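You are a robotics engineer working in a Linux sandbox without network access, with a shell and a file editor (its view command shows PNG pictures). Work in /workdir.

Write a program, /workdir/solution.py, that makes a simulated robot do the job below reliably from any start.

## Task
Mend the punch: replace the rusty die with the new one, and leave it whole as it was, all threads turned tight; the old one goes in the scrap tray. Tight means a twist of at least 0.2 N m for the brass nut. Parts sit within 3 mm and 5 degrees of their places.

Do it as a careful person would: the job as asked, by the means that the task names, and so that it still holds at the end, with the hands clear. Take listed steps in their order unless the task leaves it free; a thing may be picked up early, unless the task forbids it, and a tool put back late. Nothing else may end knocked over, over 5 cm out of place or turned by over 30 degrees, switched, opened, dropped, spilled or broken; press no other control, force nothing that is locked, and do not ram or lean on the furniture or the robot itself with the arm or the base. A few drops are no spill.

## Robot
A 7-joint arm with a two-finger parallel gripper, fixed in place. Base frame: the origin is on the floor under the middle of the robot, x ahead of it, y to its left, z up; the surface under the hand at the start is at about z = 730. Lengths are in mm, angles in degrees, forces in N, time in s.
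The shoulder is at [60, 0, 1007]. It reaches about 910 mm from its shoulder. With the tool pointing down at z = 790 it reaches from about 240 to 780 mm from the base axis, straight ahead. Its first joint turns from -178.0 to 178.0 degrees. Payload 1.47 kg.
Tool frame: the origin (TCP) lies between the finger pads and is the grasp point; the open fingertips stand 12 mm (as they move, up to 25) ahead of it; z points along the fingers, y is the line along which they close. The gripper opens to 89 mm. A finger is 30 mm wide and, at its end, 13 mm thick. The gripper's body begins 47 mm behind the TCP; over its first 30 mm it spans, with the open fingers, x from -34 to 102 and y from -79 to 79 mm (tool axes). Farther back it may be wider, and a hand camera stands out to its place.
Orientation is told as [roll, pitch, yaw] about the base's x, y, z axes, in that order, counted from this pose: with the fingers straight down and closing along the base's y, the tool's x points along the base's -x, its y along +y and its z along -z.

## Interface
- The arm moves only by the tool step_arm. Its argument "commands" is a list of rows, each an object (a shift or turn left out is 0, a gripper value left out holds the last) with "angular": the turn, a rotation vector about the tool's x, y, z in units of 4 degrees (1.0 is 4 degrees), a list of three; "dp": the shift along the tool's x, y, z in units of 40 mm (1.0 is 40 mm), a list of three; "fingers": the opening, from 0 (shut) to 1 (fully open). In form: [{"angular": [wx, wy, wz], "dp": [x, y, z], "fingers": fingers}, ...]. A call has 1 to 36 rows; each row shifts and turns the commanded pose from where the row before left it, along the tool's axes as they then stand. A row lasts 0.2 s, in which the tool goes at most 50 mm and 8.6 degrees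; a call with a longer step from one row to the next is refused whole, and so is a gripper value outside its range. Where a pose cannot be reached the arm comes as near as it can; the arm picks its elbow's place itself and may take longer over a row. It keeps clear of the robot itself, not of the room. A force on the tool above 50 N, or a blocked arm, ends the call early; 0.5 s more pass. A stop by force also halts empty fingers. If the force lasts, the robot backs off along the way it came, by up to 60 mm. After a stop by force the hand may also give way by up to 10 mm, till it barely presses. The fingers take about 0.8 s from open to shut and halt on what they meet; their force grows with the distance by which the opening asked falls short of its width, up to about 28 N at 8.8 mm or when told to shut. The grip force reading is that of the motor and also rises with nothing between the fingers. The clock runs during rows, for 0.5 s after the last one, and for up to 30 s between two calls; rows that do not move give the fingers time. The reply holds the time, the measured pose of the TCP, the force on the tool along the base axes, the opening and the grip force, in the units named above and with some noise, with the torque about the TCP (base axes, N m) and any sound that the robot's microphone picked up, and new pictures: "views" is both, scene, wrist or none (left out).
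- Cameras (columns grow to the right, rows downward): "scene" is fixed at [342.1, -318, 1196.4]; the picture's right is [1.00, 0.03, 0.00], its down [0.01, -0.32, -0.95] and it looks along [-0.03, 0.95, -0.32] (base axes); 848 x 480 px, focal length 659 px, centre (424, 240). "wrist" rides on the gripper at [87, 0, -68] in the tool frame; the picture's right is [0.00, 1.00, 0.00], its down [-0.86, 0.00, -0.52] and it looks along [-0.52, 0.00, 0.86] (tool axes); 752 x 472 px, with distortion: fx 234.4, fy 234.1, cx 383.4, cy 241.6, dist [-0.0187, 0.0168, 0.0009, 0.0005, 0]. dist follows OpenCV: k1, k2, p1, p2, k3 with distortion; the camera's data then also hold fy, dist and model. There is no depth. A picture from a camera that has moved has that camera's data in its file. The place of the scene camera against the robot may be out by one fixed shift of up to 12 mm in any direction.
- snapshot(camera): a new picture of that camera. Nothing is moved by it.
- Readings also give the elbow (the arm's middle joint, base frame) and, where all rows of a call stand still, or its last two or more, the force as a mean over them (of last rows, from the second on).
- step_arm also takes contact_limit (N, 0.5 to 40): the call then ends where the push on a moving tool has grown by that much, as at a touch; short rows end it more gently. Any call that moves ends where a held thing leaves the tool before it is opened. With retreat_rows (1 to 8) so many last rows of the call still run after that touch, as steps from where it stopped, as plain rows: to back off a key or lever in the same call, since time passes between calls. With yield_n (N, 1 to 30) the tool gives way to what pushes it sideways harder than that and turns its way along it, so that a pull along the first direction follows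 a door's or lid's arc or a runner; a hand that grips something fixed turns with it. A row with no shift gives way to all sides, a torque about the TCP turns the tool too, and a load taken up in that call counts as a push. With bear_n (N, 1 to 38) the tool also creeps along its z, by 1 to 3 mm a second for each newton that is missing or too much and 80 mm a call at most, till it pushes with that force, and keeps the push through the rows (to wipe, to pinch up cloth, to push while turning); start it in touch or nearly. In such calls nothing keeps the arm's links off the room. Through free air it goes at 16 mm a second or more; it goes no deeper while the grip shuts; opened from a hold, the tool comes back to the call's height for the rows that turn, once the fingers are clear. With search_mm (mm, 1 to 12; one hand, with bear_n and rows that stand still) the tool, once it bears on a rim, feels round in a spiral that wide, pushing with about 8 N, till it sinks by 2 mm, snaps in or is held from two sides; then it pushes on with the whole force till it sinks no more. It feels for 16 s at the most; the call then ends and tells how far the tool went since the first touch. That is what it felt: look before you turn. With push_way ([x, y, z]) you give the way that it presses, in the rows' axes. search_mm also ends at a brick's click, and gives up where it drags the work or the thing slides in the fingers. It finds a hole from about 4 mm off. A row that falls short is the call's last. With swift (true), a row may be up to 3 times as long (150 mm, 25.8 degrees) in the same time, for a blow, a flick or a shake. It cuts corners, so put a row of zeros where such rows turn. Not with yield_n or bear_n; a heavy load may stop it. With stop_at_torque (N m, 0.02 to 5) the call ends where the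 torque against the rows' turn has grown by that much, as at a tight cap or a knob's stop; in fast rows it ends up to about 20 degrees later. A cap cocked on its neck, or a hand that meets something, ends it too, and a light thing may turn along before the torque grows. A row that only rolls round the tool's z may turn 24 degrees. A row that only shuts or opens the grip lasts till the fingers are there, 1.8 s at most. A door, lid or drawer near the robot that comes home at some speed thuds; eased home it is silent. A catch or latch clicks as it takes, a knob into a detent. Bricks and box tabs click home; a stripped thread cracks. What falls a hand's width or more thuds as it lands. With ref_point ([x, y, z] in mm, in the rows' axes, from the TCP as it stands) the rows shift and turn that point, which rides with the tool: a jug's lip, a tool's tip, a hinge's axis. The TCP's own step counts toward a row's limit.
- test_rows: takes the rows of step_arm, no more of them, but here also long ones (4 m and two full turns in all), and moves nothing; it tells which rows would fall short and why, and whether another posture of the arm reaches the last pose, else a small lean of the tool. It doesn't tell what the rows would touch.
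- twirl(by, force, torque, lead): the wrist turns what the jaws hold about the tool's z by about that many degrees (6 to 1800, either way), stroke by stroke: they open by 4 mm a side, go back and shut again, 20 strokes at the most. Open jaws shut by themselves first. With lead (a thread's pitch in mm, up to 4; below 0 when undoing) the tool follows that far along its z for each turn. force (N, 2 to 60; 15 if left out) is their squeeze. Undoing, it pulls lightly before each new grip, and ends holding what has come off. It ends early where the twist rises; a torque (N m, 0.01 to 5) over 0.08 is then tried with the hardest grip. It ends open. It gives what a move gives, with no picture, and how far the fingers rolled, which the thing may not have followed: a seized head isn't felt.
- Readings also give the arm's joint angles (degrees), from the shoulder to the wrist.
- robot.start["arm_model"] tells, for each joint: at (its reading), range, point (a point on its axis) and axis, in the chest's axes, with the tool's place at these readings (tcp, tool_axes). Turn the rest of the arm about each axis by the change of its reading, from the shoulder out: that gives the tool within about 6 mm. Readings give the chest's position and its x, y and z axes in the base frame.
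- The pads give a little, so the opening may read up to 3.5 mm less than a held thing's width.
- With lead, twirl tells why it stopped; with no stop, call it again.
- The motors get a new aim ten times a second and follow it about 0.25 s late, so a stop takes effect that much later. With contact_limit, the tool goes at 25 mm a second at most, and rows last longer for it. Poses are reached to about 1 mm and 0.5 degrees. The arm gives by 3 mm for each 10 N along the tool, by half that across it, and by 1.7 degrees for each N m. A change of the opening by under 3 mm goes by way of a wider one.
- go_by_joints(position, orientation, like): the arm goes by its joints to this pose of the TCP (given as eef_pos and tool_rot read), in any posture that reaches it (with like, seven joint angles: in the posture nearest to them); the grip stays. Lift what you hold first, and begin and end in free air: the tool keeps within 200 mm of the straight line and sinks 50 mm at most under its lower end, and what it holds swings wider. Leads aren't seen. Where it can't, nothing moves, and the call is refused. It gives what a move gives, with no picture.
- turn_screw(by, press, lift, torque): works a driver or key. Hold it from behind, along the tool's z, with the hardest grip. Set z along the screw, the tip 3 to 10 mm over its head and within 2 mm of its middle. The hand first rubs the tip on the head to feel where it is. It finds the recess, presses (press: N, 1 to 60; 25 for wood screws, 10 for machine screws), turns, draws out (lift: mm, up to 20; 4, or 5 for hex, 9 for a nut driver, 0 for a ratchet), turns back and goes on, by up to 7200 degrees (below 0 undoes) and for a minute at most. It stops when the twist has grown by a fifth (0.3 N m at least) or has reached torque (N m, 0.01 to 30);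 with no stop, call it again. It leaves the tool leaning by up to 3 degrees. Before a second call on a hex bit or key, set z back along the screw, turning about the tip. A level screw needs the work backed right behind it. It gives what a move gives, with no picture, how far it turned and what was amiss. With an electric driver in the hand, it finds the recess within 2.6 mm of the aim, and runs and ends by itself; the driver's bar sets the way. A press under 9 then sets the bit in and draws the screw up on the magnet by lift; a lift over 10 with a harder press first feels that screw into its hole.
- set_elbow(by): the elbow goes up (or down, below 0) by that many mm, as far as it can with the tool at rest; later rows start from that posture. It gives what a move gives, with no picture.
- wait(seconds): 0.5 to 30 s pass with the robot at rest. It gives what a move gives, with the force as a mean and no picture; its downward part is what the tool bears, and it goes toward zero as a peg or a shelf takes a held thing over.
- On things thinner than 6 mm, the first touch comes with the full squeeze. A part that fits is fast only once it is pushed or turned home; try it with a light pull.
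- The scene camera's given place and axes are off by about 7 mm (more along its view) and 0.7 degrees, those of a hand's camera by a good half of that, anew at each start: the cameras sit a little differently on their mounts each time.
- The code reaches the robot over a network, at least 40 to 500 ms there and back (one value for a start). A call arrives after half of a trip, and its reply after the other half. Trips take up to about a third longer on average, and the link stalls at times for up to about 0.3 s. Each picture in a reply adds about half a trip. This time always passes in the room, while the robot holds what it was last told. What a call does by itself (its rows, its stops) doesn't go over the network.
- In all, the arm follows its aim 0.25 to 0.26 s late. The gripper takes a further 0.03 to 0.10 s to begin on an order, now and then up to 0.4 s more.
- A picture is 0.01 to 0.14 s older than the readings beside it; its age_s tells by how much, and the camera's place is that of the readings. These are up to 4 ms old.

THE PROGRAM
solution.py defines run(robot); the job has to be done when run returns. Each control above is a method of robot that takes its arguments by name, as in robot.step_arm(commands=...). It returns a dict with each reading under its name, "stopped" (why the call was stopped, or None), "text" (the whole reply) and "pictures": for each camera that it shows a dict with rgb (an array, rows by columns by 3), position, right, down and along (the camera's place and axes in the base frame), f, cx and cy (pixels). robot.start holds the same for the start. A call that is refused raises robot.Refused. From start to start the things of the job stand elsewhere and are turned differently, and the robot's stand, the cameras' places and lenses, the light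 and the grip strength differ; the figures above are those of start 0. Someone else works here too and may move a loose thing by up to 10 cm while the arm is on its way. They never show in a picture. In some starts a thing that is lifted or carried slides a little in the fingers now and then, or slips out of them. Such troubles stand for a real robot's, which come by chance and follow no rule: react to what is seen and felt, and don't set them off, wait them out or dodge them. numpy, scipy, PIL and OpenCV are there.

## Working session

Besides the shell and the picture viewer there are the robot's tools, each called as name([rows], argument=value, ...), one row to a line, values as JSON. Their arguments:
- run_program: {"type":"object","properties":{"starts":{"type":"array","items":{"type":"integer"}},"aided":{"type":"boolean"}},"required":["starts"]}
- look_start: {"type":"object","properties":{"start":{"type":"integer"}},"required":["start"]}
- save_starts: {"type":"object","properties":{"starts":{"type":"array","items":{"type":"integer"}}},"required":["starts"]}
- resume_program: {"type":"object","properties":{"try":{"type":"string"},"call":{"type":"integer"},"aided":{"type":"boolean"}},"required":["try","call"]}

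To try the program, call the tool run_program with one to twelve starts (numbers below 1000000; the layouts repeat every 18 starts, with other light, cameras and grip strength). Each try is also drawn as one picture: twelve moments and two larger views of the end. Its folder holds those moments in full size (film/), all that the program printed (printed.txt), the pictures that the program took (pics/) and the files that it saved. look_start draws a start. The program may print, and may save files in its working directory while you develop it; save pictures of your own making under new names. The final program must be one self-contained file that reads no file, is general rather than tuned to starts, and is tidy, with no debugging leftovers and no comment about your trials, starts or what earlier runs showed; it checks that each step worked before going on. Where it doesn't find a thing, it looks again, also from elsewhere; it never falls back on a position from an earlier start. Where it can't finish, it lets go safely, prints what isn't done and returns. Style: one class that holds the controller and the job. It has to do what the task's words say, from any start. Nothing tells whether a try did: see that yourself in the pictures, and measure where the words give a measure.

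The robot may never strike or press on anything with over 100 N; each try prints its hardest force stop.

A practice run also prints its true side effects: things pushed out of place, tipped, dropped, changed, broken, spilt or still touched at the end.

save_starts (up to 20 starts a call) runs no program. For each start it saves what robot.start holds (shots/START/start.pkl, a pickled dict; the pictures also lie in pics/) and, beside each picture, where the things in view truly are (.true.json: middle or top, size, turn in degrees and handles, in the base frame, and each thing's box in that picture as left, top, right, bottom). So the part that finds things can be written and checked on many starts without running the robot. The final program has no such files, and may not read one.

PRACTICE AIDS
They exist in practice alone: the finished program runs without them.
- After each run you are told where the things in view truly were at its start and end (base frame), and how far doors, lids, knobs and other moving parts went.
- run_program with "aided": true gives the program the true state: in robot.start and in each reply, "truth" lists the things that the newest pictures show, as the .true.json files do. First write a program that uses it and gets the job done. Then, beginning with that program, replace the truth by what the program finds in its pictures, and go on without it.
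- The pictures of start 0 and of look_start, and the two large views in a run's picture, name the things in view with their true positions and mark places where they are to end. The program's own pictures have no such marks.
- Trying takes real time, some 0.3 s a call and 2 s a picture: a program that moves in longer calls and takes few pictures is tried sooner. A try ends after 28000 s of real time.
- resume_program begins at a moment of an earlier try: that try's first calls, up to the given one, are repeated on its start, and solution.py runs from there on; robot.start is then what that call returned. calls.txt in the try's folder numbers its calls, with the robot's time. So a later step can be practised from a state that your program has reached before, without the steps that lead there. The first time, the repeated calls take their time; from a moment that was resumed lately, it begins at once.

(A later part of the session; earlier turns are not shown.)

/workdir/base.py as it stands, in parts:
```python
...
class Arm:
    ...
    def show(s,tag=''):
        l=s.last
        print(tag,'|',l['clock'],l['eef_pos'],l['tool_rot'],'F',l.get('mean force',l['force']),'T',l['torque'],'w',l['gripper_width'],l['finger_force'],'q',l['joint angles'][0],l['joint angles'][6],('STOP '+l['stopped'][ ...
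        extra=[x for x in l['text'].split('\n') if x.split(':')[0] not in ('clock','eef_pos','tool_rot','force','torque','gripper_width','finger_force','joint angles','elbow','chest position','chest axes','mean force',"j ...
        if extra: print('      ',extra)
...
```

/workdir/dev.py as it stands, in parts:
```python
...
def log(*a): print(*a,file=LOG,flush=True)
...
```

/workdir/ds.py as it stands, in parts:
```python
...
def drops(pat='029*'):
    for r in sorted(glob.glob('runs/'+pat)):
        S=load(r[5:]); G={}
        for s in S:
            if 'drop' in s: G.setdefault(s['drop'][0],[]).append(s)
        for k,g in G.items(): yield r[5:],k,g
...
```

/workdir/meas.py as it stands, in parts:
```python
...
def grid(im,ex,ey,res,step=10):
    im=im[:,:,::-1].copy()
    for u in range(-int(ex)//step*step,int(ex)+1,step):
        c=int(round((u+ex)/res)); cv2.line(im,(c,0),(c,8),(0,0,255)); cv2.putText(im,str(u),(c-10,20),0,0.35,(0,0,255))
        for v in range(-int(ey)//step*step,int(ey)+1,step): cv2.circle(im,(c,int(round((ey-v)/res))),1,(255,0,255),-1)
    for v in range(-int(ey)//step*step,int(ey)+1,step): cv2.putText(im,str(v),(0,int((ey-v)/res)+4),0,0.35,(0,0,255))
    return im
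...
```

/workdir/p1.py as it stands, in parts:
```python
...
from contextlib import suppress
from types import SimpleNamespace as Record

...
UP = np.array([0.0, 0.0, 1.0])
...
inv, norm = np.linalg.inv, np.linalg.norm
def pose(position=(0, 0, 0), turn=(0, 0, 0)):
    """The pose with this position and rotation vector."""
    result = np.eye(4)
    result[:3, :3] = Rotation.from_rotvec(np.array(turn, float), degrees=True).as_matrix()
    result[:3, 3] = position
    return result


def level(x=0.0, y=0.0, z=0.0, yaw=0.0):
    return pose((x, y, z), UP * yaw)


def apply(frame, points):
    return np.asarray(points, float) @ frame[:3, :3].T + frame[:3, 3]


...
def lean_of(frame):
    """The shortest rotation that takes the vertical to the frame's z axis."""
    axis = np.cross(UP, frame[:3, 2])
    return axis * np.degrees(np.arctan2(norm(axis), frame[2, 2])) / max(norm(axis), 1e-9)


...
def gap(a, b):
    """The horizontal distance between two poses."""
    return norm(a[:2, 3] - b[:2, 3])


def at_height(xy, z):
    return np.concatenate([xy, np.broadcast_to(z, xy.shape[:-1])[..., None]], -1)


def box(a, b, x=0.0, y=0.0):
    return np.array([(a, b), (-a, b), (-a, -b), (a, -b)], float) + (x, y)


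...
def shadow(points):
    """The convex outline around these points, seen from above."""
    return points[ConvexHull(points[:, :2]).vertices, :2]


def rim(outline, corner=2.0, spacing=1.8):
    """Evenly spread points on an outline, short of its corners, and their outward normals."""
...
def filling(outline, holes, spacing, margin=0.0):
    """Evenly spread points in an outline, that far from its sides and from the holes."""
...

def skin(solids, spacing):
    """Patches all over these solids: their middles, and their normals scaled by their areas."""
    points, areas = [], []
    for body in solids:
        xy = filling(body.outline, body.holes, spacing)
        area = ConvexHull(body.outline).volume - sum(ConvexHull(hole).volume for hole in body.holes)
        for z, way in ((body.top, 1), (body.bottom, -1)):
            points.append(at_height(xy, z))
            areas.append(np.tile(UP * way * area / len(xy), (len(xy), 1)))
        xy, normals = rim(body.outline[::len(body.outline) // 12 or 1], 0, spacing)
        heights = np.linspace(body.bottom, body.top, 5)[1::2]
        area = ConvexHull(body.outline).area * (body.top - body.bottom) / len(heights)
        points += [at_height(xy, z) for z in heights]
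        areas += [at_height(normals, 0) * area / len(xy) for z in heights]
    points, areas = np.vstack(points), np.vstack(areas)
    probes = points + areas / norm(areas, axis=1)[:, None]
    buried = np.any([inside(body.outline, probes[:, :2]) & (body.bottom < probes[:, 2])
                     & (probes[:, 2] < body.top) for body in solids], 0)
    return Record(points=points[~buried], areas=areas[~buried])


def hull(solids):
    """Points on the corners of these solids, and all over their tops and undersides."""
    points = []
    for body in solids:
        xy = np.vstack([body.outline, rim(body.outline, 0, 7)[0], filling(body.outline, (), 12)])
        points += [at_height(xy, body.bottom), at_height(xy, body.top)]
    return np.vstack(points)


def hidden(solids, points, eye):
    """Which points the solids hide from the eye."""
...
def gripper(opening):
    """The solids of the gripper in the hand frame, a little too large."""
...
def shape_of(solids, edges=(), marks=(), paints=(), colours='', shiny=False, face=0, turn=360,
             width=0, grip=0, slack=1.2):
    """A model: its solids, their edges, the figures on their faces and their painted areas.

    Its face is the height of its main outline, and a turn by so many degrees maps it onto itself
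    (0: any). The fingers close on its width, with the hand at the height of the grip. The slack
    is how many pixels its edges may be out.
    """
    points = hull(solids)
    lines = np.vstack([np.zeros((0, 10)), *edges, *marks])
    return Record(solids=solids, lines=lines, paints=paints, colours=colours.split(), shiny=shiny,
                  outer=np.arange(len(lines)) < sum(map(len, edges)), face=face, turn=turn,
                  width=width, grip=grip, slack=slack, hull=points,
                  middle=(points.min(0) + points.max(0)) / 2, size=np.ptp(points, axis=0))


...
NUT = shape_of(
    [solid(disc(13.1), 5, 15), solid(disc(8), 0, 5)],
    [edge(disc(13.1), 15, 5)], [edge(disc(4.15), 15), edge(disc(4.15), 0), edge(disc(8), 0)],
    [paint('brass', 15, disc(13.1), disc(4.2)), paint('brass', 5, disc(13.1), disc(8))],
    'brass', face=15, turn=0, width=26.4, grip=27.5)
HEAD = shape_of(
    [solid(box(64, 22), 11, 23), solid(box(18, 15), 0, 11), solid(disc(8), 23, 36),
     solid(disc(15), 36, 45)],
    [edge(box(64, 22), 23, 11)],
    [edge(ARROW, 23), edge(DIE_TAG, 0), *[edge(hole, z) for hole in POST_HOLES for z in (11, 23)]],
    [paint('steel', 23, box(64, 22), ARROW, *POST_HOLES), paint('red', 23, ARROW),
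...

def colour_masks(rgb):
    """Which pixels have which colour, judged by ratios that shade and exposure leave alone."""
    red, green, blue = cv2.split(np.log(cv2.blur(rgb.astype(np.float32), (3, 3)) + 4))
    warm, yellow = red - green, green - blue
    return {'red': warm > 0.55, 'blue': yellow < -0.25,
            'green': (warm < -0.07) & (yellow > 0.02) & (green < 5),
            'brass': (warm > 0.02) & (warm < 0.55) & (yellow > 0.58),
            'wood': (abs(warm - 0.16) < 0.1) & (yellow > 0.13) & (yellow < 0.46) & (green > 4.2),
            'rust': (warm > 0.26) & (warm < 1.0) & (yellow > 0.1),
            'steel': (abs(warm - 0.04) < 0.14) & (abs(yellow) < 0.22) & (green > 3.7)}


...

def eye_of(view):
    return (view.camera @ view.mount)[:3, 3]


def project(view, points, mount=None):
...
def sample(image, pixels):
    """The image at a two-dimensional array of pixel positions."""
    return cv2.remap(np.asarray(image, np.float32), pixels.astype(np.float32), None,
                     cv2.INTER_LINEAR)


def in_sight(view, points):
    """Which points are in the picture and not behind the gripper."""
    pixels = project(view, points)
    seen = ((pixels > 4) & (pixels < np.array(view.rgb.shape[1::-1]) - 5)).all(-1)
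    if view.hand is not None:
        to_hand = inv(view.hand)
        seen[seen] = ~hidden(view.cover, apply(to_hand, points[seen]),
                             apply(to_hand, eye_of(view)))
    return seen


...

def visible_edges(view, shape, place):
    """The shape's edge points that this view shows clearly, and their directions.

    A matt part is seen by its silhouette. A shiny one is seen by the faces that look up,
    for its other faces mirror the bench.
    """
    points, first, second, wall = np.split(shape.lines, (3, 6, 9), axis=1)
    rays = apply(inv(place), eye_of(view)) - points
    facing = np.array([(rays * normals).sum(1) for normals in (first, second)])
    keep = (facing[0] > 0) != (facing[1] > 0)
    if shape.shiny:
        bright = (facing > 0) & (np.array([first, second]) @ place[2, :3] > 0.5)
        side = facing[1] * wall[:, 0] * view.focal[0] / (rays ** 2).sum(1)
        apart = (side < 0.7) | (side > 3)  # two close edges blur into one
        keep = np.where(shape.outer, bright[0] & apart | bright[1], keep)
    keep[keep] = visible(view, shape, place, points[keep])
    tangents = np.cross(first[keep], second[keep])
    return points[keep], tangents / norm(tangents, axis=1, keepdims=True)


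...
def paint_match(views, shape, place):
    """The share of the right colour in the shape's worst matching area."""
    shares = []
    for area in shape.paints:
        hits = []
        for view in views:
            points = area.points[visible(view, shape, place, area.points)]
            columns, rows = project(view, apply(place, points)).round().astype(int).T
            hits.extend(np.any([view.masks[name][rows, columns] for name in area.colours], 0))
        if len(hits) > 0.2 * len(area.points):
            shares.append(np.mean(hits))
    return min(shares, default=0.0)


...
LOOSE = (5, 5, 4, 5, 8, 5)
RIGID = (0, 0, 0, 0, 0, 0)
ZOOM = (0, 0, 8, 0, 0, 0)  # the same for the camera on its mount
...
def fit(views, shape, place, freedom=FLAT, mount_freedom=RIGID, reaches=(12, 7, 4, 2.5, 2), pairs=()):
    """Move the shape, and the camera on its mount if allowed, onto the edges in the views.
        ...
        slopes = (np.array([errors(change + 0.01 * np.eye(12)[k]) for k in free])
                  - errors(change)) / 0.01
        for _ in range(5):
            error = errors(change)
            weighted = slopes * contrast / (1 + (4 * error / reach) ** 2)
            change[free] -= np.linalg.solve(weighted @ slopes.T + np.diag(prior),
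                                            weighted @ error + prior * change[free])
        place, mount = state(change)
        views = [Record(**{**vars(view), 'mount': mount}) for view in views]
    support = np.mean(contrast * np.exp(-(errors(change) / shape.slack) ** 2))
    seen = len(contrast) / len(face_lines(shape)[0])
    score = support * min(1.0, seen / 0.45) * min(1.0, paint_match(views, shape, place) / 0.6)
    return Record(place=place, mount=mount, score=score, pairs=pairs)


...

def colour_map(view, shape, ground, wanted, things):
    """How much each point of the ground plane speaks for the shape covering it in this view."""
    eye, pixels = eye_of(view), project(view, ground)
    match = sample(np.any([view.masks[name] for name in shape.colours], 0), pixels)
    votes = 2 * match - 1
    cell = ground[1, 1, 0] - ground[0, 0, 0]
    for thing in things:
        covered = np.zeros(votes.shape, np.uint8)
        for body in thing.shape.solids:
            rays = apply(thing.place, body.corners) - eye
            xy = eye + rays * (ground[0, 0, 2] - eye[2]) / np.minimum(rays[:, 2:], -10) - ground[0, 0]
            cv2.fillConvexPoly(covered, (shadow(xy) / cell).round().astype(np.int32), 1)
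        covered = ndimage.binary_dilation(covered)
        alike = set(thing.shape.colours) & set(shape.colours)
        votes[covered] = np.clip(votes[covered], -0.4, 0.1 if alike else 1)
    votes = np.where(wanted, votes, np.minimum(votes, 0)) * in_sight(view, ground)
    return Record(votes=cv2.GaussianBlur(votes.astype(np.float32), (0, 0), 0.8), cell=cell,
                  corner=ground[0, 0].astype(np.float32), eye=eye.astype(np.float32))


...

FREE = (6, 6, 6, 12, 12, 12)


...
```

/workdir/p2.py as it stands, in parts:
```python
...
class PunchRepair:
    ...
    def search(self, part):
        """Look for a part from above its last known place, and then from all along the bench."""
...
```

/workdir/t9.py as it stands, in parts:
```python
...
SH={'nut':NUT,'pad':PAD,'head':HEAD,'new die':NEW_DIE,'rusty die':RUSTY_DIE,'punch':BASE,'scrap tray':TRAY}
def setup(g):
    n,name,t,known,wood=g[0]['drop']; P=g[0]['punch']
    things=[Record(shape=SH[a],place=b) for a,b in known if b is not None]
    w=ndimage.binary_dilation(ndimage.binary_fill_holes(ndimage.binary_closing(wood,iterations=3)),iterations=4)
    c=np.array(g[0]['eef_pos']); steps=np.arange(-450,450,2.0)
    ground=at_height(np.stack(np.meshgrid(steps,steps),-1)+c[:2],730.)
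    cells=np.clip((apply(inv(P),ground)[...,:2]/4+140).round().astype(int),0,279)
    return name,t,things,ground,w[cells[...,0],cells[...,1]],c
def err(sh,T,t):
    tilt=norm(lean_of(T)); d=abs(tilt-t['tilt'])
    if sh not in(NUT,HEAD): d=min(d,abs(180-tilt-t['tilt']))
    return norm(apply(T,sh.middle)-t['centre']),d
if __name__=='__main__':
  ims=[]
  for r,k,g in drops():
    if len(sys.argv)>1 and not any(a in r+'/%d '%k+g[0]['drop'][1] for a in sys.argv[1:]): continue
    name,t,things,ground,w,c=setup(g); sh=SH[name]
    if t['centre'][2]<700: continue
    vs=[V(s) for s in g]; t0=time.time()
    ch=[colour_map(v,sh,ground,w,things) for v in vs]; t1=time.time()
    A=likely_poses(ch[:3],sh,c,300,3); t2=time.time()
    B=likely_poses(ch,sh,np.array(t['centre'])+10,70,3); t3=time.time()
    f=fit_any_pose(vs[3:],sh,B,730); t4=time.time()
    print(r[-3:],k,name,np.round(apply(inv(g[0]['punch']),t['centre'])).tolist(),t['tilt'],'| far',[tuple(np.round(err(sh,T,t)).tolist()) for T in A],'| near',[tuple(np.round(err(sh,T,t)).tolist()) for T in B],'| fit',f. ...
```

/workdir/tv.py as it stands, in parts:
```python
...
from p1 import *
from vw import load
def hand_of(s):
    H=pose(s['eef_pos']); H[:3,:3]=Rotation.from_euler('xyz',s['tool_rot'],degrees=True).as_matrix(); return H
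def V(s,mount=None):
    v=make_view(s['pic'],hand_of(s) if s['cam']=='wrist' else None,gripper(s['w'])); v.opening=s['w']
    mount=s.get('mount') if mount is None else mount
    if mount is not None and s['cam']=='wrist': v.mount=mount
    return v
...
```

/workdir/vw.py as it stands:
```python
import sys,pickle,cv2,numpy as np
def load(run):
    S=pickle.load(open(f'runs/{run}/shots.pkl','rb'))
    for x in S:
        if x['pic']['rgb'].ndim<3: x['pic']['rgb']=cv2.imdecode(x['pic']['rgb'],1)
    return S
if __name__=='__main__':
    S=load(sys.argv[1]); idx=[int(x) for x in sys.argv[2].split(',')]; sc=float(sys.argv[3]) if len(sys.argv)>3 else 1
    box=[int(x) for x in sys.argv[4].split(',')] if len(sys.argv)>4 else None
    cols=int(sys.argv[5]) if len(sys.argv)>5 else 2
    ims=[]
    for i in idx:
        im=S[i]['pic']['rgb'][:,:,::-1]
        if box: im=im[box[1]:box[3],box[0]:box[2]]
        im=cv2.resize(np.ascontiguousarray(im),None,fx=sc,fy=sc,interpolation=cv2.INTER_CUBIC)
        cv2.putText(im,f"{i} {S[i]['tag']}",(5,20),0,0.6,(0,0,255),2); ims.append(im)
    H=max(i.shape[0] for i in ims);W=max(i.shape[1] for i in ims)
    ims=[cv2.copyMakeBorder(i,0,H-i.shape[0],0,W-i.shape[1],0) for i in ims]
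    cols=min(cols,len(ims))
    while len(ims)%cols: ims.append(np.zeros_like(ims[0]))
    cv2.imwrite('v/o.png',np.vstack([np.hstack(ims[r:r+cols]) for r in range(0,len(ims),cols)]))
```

```bash
cd /workdir && cat > ed.py <<'EOF'
class F:
    def __init__(s,n): s.n=n; s.s=open(n).read()
    def rep(s,a,b,all=False):
        assert a in s.s,a
        assert all or s.s.count(a)==1,('many',a)
        s.s=s.s.replace(a,b)
    def between(s,a,b,new):
        i=s.s.index(a); j=s.s.index(b,i) if b else len(s.s); s.s=s.s[:i]+new+s.s[j:]
    def __enter__(s): return s
    def __exit__(s,t,*a):
        if t is None: open(s.n,'w').write(s.s)
EOF
python - <<'EOF'
from ed import F
with F('p1.py') as f:
    f.between('def colour_masks(','def eye_of(','''PLAIN_LIGHT = Record(warm=0.0, yellow=0.0, blue=135.0)


def light_on(bench):
    """The colour cast, and the level of blue, that these pixels of the bench show."""
    unclipped = np.log(bench[bench.max(1) < 250] + 4)
    if len(unclipped) < 30:
        return Record(warm=0.0, yellow=0.0, blue=np.median(bench[:, 2]))
    warm, yellow = np.median(-np.diff(unclipped), 0) - (0.145, 0.235)
    return Record(warm=warm, yellow=yellow, blue=np.median(bench[:, 2]))


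def colour_masks(rgb, light):
    """Which pixels may have which colour, judged by ratios that shade and exposure leave alone."""
    red, green, blue = cv2.split(cv2.blur(rgb, (3, 3)))
    warm = np.log((red + 4) / (green + 4)) - light.warm
    yellow = np.log((green + 4) / (blue + 4)) - light.yellow
    glare = green > 248  # clipped, and so yellower than it looks
    return {'red': warm > 0.6, 'blue': yellow < -0.25,
            'green': (warm < -0.06) & (yellow > 0.02) & (green < 160),
            'brass': (abs(warm - 0.2) < 0.3) & ((yellow > 0.55) | glare & (blue < 205)),
            'wood': ((warm > 0.07) | (red > 248)) & (warm < 0.25) & (yellow < 0.42) & (green > 45)
            & ((yellow > 0.15) | glare & (blue < min(1.4 * light.blue, 251))),
            'rust': (warm > 0.27) & (warm < 0.9) & (yellow > 0.1) & (yellow < 0.7),
            'steel': (abs(warm) < 0.13) & (abs(yellow + 0.02) < 0.17) & (green > 36)}


def make_view(picture, light, cover=()):
    """A picture with its camera. The cover lists solids that may block the view, with their pose."""
    camera = pose(picture['position'])
    camera[:3, :3] = np.array([picture['right'], picture['down'], picture['along']]).T
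    rgb = np.asarray(picture['rgb'], np.float32)
    return Record(rgb=rgb, masks=colour_masks(rgb, light), camera=camera, mount=np.eye(4),
                  cover=list(cover), dist=picture.get('dist', np.zeros(5)),
                  focal=np.array([picture['f'], picture.get('fy', picture['f'])]),
                  centre=np.array([picture['cx'], picture['cy']]))


def altered(view, **changes):
    return Record(**{**vars(view), **changes})


''')
    f.between('def in_sight(','def visible_edges(','''def in_sight(view, points, cover=()):
    """Which points are in the picture and not behind its cover, nor behind this further cover."""
    pixels = project(view, points)
    seen = ((pixels > 4) & (pixels < np.array(view.rgb.shape[1::-1]) - 5)).all(-1)
    for solids, place in (*view.cover, *cover):
        local = inv(place)
        seen[seen] = ~hidden(solids, apply(local, points[seen]), apply(local, eye_of(view)))
    return seen


def visible(view, shape, place, points):
    return in_sight(view, apply(place, points), [(shape.solids, place)])


''')
    f.rep("views = [Record(**{**vars(view), 'mount': mount}) for view in views]","views = [altered(view, mount=mount) for view in views]")
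    f.rep('''    for area in shape.paints:
        hits = []
''','''    for area in shape.paints:
        if 'steel' in area.colours and abs(place[2, 2]) < 0.7:
            continue  # a steep face mirrors what lies around it
        hits = []
''')
    f.rep("return min(shares, default=0.0)","return min(shares, default=0.5 * shape.shiny)")
    f.between('def skin(','def hull(','''def skin(body, spacing):
    """Patches all over a solid: their middles, and their normals scaled by their areas."""
    xy = filling(body.outline, body.holes, spacing)
    area = ConvexHull(body.outline).volume - sum(ConvexHull(hole).volume for hole in body.holes)
    points = [at_height(xy, z) for z in (body.top, body.bottom)]
    areas = [np.tile(way * UP * area / len(xy), (len(xy), 1)) for way in (1, -1)]
    xy, normals = rim(body.outline, 0, spacing)
    area = ConvexHull(body.outline).area * (body.top - body.bottom)
    for z in np.linspace(body.bottom, body.top, 5)[1::2]:
        points.append(at_height(xy, z))
        areas.append(at_height(normals, 0) * area / (2 * len(xy)))
    return np.vstack(points), np.vstack(areas)


''')
    f.rep('''    points = hull(solids)
    lines''','''    lines''')
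    f.rep('''hull=points,
                  middle=(points.min(0) + points.max(0)) / 2, size=np.ptp(points, axis=0))''','''hull=hull(solids),
                  middle=solids[0].corners.mean(0))''')
    f.between('def colour_map(',None,'''def ground_point(eye, points, floor):
    """Where the eye sees these points against a floor at this height."""
    rays = points - eye
    return eye[:2] + rays[..., :2] * (floor - eye[2]) / np.minimum(rays[..., 2:], -10)


def colour_chart(view, shape, ground, wanted, things):
    """How far the view speaks for or against the shape covering each point of a ground grid.

    Nothing speaks for it outside the wanted points, and little where a known thing looks alike.
    """
    eye, pixels = eye_of(view), project(view, ground)
    corner, cell = ground[0, 0], ground[1, 1, 0] - ground[0, 0, 0]
    match = np.any([view.masks[name] for name in shape.colours], 0)
    votes = sample(np.where(match, ~view.masks['wood'], -1), pixels)
    for thing in things:
        covered = np.zeros(votes.shape, np.uint8)
        for body in thing.shape.solids:
            xy = ground_point(eye, apply(thing.place, body.corners), corner[2]) - corner[:2]
            cv2.fillConvexPoly(covered, (shadow(xy) / cell).round().astype(np.int32), 1)
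        covered = ndimage.binary_dilation(covered)
        alike = set(thing.shape.colours) & set(shape.colours)
        votes[covered] = np.clip(votes[covered], -0.4, 0.1 if alike else 1)
    votes = np.where(wanted, votes, np.minimum(votes, 0)) * in_sight(view, ground)
    return Record(votes=cv2.GaussianBlur(votes, (0, 0), 0.8), cell=np.float32(cell),
                  corner=np.float32(corner), eye=np.float32(eye))


def votes_at(chart, points):
    xy = ground_point(chart.eye, np.float32(points), chart.corner[2]) - chart.corner[:2]
    return sample(chart.votes, xy / chart.cell)


def colour_blobs(charts, centre, radius, count=4):
    """Clouds of points for which several charts vote, the strongest first."""
    steps = np.arange(-radius, radius, 4.0)
    heights = charts[0].corner[2] + np.arange(4, 132, 4)
    points = np.stack(np.meshgrid(centre[0] + steps, centre[1] + steps, heights), -1)
    votes = sum(votes_at(chart, points.reshape(len(steps), -1, 3)) for chart in charts)
    votes = ndimage.gaussian_filter(votes.reshape(points.shape[:3]), 0.7)
    blobs = []
    while len(blobs) < count and votes.max() > 1.2:
        near = norm(points - points.reshape(-1, 3)[votes.argmax()], axis=-1) < 70
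        blobs.append(points[near & (votes > 0.7 * votes.max())])
        votes[near] = 0
    return blobs


def rate_poses(charts, shape, patches, middles, turns):
    """The votes that the shape's main solid collects with its middle and its turn as given."""
    points, areas = patches
    axes = turns.as_matrix().transpose(0, 2, 1)
    spots, normals = middles[:, None] + (points - shape.middle) @ axes, areas @ axes
    total = 0
    for chart in charts:
        sight = (chart.eye - middles) / norm(chart.eye - middles, axis=1, keepdims=True)
        shown = np.maximum(normals @ sight[..., None], 0)[..., 0]
        if shape.shiny:
            mirrored_rise = 2 * shown * normals[..., 2] / (areas ** 2).sum(1) - sight[:, 2:]
            shown *= np.clip(0.5 + 2 * mirrored_rise, 0, 1)
        total += (shown * votes_at(chart, spots)).sum(1)
    sunk = np.maximum(charts[0].corner[2] - 1 - spots[..., 2].min(1), 0)
    return total - sunk * 0.1 * np.abs(total)


def likely_poses(charts, shape, blob, count=3):
    """Different poses, of any tilt, in which the shape fills a blob best; a random search."""
    random, number = np.random.default_rng(0), 4000
    body = shape.solids[0]
    patches = skin(body, np.clip(np.ptp(body.outline) / 8, 4, 8))
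    resting = Rotation.from_rotvec(random.uniform(0, 2 * np.pi, (number, 1)) * UP)
    resting *= Rotation.create_group('O')[random.integers(24, size=number)]
    turns = Rotation.concatenate([resting, Rotation.from_quat(random.normal(size=(number, 4)))])
    middles = random.choice(blob, len(turns))
    middles -= turns.apply(random.choice(patches[0], len(turns)) - shape.middle)
    rating = rate_poses(charts, shape, patches, middles, turns)
    for keep, rounds, spread in ((400, 20, 1), (150, 30, 0.7), (80, 40, 0.4), (40, 40, 0.2)):
        best = np.argsort(-rating)[:keep]
        middles, turns, rating = middles[best], turns[best], rating[best]
        for _ in range(rounds):
            steps = random.normal(size=(keep, 6)) * (random.random((keep, 6)) < 0.5) * spread
            trial = middles + 6 * steps[:, :3], Rotation.from_rotvec(steps[:, 3:] / 4) * turns
            new = rate_poses(charts, shape, patches, *trial)
            gain = new > rating
            middles[gain], turns[gain], rating[gain] = trial[0][gain], trial[1][gain], new[gain]
    poses = []
    for k in np.argsort(-rating):
        found = pose(middles[k], turns[k].as_rotvec(degrees=True))
        if all(gap(found, other) > 6 or abs(found[:3, 2] @ other[:3, 2]) < 0.96 for other in poses):
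            poses.append(found)
    return [found @ pose(-shape.middle) for found in poses[:count]]


def fit_any_way(views, shape, places, floor):
    """The best of the fits from these guesses, each also tried turned round and upside down."""
    best = Record(place=None, score=0.0)
    for place, flip, yaw in product(places, (0, 180), range(0, max(shape.turn, 1), 90)):
        guess = place @ pose(shape.middle, (flip, 0, 0)) @ level(yaw=yaw) @ pose(-shape.middle)
        found = fit(views, shape, guess, FREE, reaches=(9, 5, 3, 2))
        found.score -= 0.05 * max(floor - 2 - apply(found.place, shape.hull)[:, 2].min(), 0)
        best = max(best, found, key=lambda match: match.score)
    return best

''')
    f.rep("RIGID = (0, 0, 0, 0, 0, 0)","FREE = (6, 6, 6, 12, 12, 12)\nRIGID = (0, 0, 0, 0, 0, 0)")
    f.rep("from types import","from itertools import product\nfrom types import")
with F('tv.py') as f:
    f.rep("def V(s,mount=None):\n    v=make_view(s['pic'],hand_of(s) if s['cam']=='wrist' else None,gripper(s['w'])); v.opening=s['w']",
    "def V(s,mount=None,light=None):\n    v=make_view(s['pic'],light or s.get('light') or PLAIN_LIGHT,[(gripper(s['w']),hand_of(s))] if s['cam']=='wrist' else []); v.opening=s['w']; v.hand=hand_of(s)")
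    f.rep("from vw import load","""import vw
def load(run):
    S=vw.load(run)
    if S and S[-1].get('punch') is not None:
        v=V(S[0]); g=apply(S[-1]['punch'],at_height(filling(box(170,120),[box(100,55)],4),0)); g=g[in_sight(v,g)]
        L=light_on(sample(v.rgb,project(v,g[None]))[0])
        for s in S: s['light']=L
    return S""")
with F('t9.py') as f:
    f.between("def err(",None,'''def err(sh,T,t):
    if T is None: return 999,999
    tilt=norm(lean_of(T)); d=abs(tilt-t['tilt'])
    if sh not in(NUT,HEAD): d=min(d,abs(180-tilt-t['tilt']))
    return norm(apply(T,(sh.hull.min(0)+sh.hull.max(0))/2)-t['centre']),d
def locate(vs,sh,ground,w,things,c,radius,ch,nfit,count=4):
    out=[]
    for b in colour_blobs(ch,c,radius,count):
        A=likely_poses(ch,sh,b)
        cv=[altered(v,cover=v.cover+[(o.shape.solids,o.place) for o in things]) for v in nfit]
        out.append(fit_any_way(cv,sh,A,730))
        if out[-1].score>.7: break
    return out
if __name__=='__main__':
  for r,k,g in drops():
    if len(sys.argv)>1 and not any(a in r+'/%d '%k+g[0]['drop'][1] for a in sys.argv[1:]): continue
    name,t,things,ground,w,c=setup(g); sh=SH[name]
    if t['centre'][2]<700: continue
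    vs=[V(s) for s in g]; t0=time.time()
    ch=[colour_chart(v,sh,ground,w,things) for v in vs]; t1=time.time()
    A=locate(vs,sh,ground,w,things,c,320,ch[:3],vs[:3]); t2=time.time()
    B=locate(vs,sh,ground,w,things,np.array(t['centre'])+10,60,ch,vs[3:],1); t3=time.time()
    fm=lambda L:' '.join('(%.1f,%.0f:%.2f)'%(*err(sh,f.place,t),f.score) for f in L)
    print(r[-3:],k,name,np.round(apply(inv(g[0]['punch']),t['centre'])).astype(int).tolist(),t['tilt'],'| far',fm(A),'| near',fm(B),'| %.0f %.0f %.0f'%(t1-t0,t2-t1,t3-t2),flush=True)
''')
EOF
export OMP_NUM_THREADS=1 OPENBLAS_NUM_THREADS=1; (python t9.py nut pad > o1.txt 2>&1 &) ; timeout 570 python t9.py head 'new die'; cat o1.txt
```

```text
120 19 new die [215, 29, 30] 90 | far (1.0,1:0.76) | near (0.5,0:0.70) | 3 11 12
121 19 new die [-157, 207, 9] 0 | far (203.0,31:0.54) (3.3,1:0.81) | near (1.1,0:0.85) | 2 23 14
121 26 head [-258, -56, 22] 90 | far (1.6,3:0.70) | near (0.9,0:0.87) | 3 16 18
122 22 new die [-153, 129, 9] 180 | far (1.4,1:0.94) | near (0.6,0:0.94) | 3 5 9
122 29 head [247, 46, 22] 180 | far (0.6,0:0.85) | near (0.5,1:0.86) | 3 14 15
123 19 new die [-213, 18, 15] 15 | far (272.4,46:0.32) (322.8,31:0.23) (0.5,0:0.92) | near (0.6,1:0.91) | 2 28 10
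123 26 head [-154, 63, 22] 0 | far (0.4,1:0.93) | near (0.1,0:0.91) | 2 10 14
124 19 new die [239, 41, 9] 0 | far (1.4,1:0.95) | near (0.8,0:0.93) | 2 5 7
124 26 head [168, 58, 23] 3 | far (0.4,0:0.92) | near (0.2,0:0.92) | 3 11 13
126 19 new die [158, -59, 9] 180 | far (1.5,1:0.95) | near (0.5,1:0.92) | 2 6 6
126 26 head [15, 181, 22] 0 | far (0.7,1:0.86) | near (0.2,0:0.89) | 2 18 23
127 19 new die [126, -145, 9] 0 | far (1.7,0:0.89) | near (1.2,1:0.93) | 2 4 6
127 26 head [-46, 66, 22] 94 | far (0.9,1:0.72) | near (5.6,15:0.55) | 2 15 15
128 19 new die [-147, 55, 18] 161 | far (191.2,10:0.31) (0.7,1:0.96) | near (0.6,0:0.96) | 2 15 7
128 26 head [-181, 118, 28] 28 | far (999.0,999:0.00) (1.0,0:0.86) | near (999.0,999:0.00) | 2 21 11
130 23 new die [219, -55, 9] 180 | far (383.5,16:0.45) (359.7,61:0.49) | near  | 2 15 0
130 30 head [-139, 39, 23] 1 | far (0.9,0:0.92) | near (0.9,0:0.90) | 2 9 11
131 19 new die [158, 19, 9] 180 | far (1.4,1:0.95) | near (0.5,0:0.93) | 2 5 6
131 26 head [-86, 83, 22] 180 | far (0.7,0:0.88) | near (0.5,0:0.88) | 2 9 11
132 19 new die [-281, 97, 13] 0 | far (1.2,1:0.95) | near (0.9,0:0.97) | 2 5 6
132 26 head [75, -109, 22] 180 | far (0.7,1:0.89) | near (0.5,1:0.89) | 2 8 11
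120 6 nut [-314, 10, 7] 0 | far (0.3,3:0.94) | near (0.5,1:0.93) | 3 4 5
120 12 nut [-153, -57, 7] 180 | far (0.5,2:0.77) | near (0.5,0:0.72) | 3 3 4
120 33 pad [197, -86, 7] 180 | far (0.6,0:0.88) | near (0.8,0:0.86) | 2 8 12
121 6 nut [-110, 21, 7] 0 | far (0.9,3:0.93) | near (0.8,2:0.95) | 2 5 6
121 12 nut [121, -2, 14] 90 | far (0.8,1:0.87) | near (0.7,0:0.85) | 2 5 5
121 33 pad [-184, 4, 15] 7 | far (1.3,0:0.88) | near (0.7,0:0.85) | 3 11 17
122 6 nut [-48, 210, 7] 0 | far (0.7,1:0.86) | near (0.8,1:0.84) | 2 3 4
122 12 nut [155, 30, 7] 180 | far (0.7,2:0.75) | near (0.7,1:0.69) | 3 3 4
122 36 pad [121, -45, 13] 15 | far (1.2,1:0.85) | near (0.8,1:0.90) | 3 12 13
123 6 nut [-183, -14, 7] 180 | far (185.9,71:0.51) (0.5,3:0.78) | near (0.3,0:0.70) | 2 7 4
123 12 nut [-189, 7, 13] 152 | far (0.4,5:0.83) | near (0.8,5:0.76) | 2 4 6
123 33 pad [-88, -7, 52] 48 | far (0.6,0:0.91) | near (0.5,0:0.89) | 3 14 20
124 6 nut [19, 100, 14] 90 | far (1.2,3:0.80) | near (0.7,1:0.81) | 2 4 4
124 12 nut [205, -6, 7] 180 | far (201.9,109:0.50) (0.8,2:0.80) | near (0.5,1:0.67) | 4 7 5
124 33 pad [190, 23, 33] 3 | far (1.0,1:0.91) | near (0.4,0:0.87) | 3 11 12
125 6 nut [-183, -15, 7] 180 | far (188.0,107:0.43) (0.6,1:0.76) | near (0.8,0:0.71) | 2 7 3
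126 6 nut [133, 6, 7] 180 | far (0.4,0:0.79) | near (0.4,1:0.76) | 2 2 3
126 12 nut [182, 7, 7] 0 | far (0.7,1:0.95) | near (0.9,1:0.93) | 2 4 5
126 33 pad [163, 69, 7] 0 | far (1.3,0:0.92) | near (0.5,0:0.91) | 3 8 10
127 6 nut [-95, -77, 7] 180 | far (1.0,2:0.79) | near (0.7,0:0.75) | 2 3 3
127 12 nut [187, 5, 7] 180 | far (188.9,107:0.49) (0.7,2:0.80) | near (0.6,1:0.71) | 2 6 4
127 33 pad [-168, 43, 7] 180 | far (1.4,1:0.92) | near (1.0,0:0.88) | 3 8 9
128 6 nut [-158, 27, 7] 180 | far (172.8,76:0.55) (0.3,2:0.80) | near (0.3,1:0.71) | 2 6 5
128 12 nut [208, 21, 13] 90 | far (216.1,15:0.58) (1.4,0:0.82) | near (0.4,1:0.83) | 2 5 4
128 33 pad [-200, -104, 7] 180 | far (1.3,0:0.91) | near (0.8,0:0.90) | 2 12 9
130 6 nut [-146, -24, 7] 180 | far (150.3,100:0.56) (0.7,2:0.78) | near (0.6,1:0.75) | 2 5 4
130 12 nut [150, 101, 7] 180 | far (207.9,90:0.58) (1.0,2:0.86) | near (1.0,2:0.81) | 2 6 4
130 37 pad [-107, -106, 7] 180 | far  | near  | 2 0 0
131 6 nut [195, 8, 7] 0 | far (0.4,2:0.94) | near (0.8,1:0.94) | 2 4 5
131 33 pad [-195, 14, 7] 0 | far (1.1,0:0.91) | near (0.5,0:0.88) | 2 9 9
132 6 nut [-92, -6, 15] 0 | far (0.6,3:0.90) | near (0.7,1:0.92) | 2 3 4
132 12 nut [91, 4, 15] 0 | far (1.2,2:0.90) | near (0.9,1:0.93) | 2 4 4
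132 33 pad [202, 30, 7] 0 | far (1.2,0:0.93) | near (0.7,0:0.90) | 2 7 9
```

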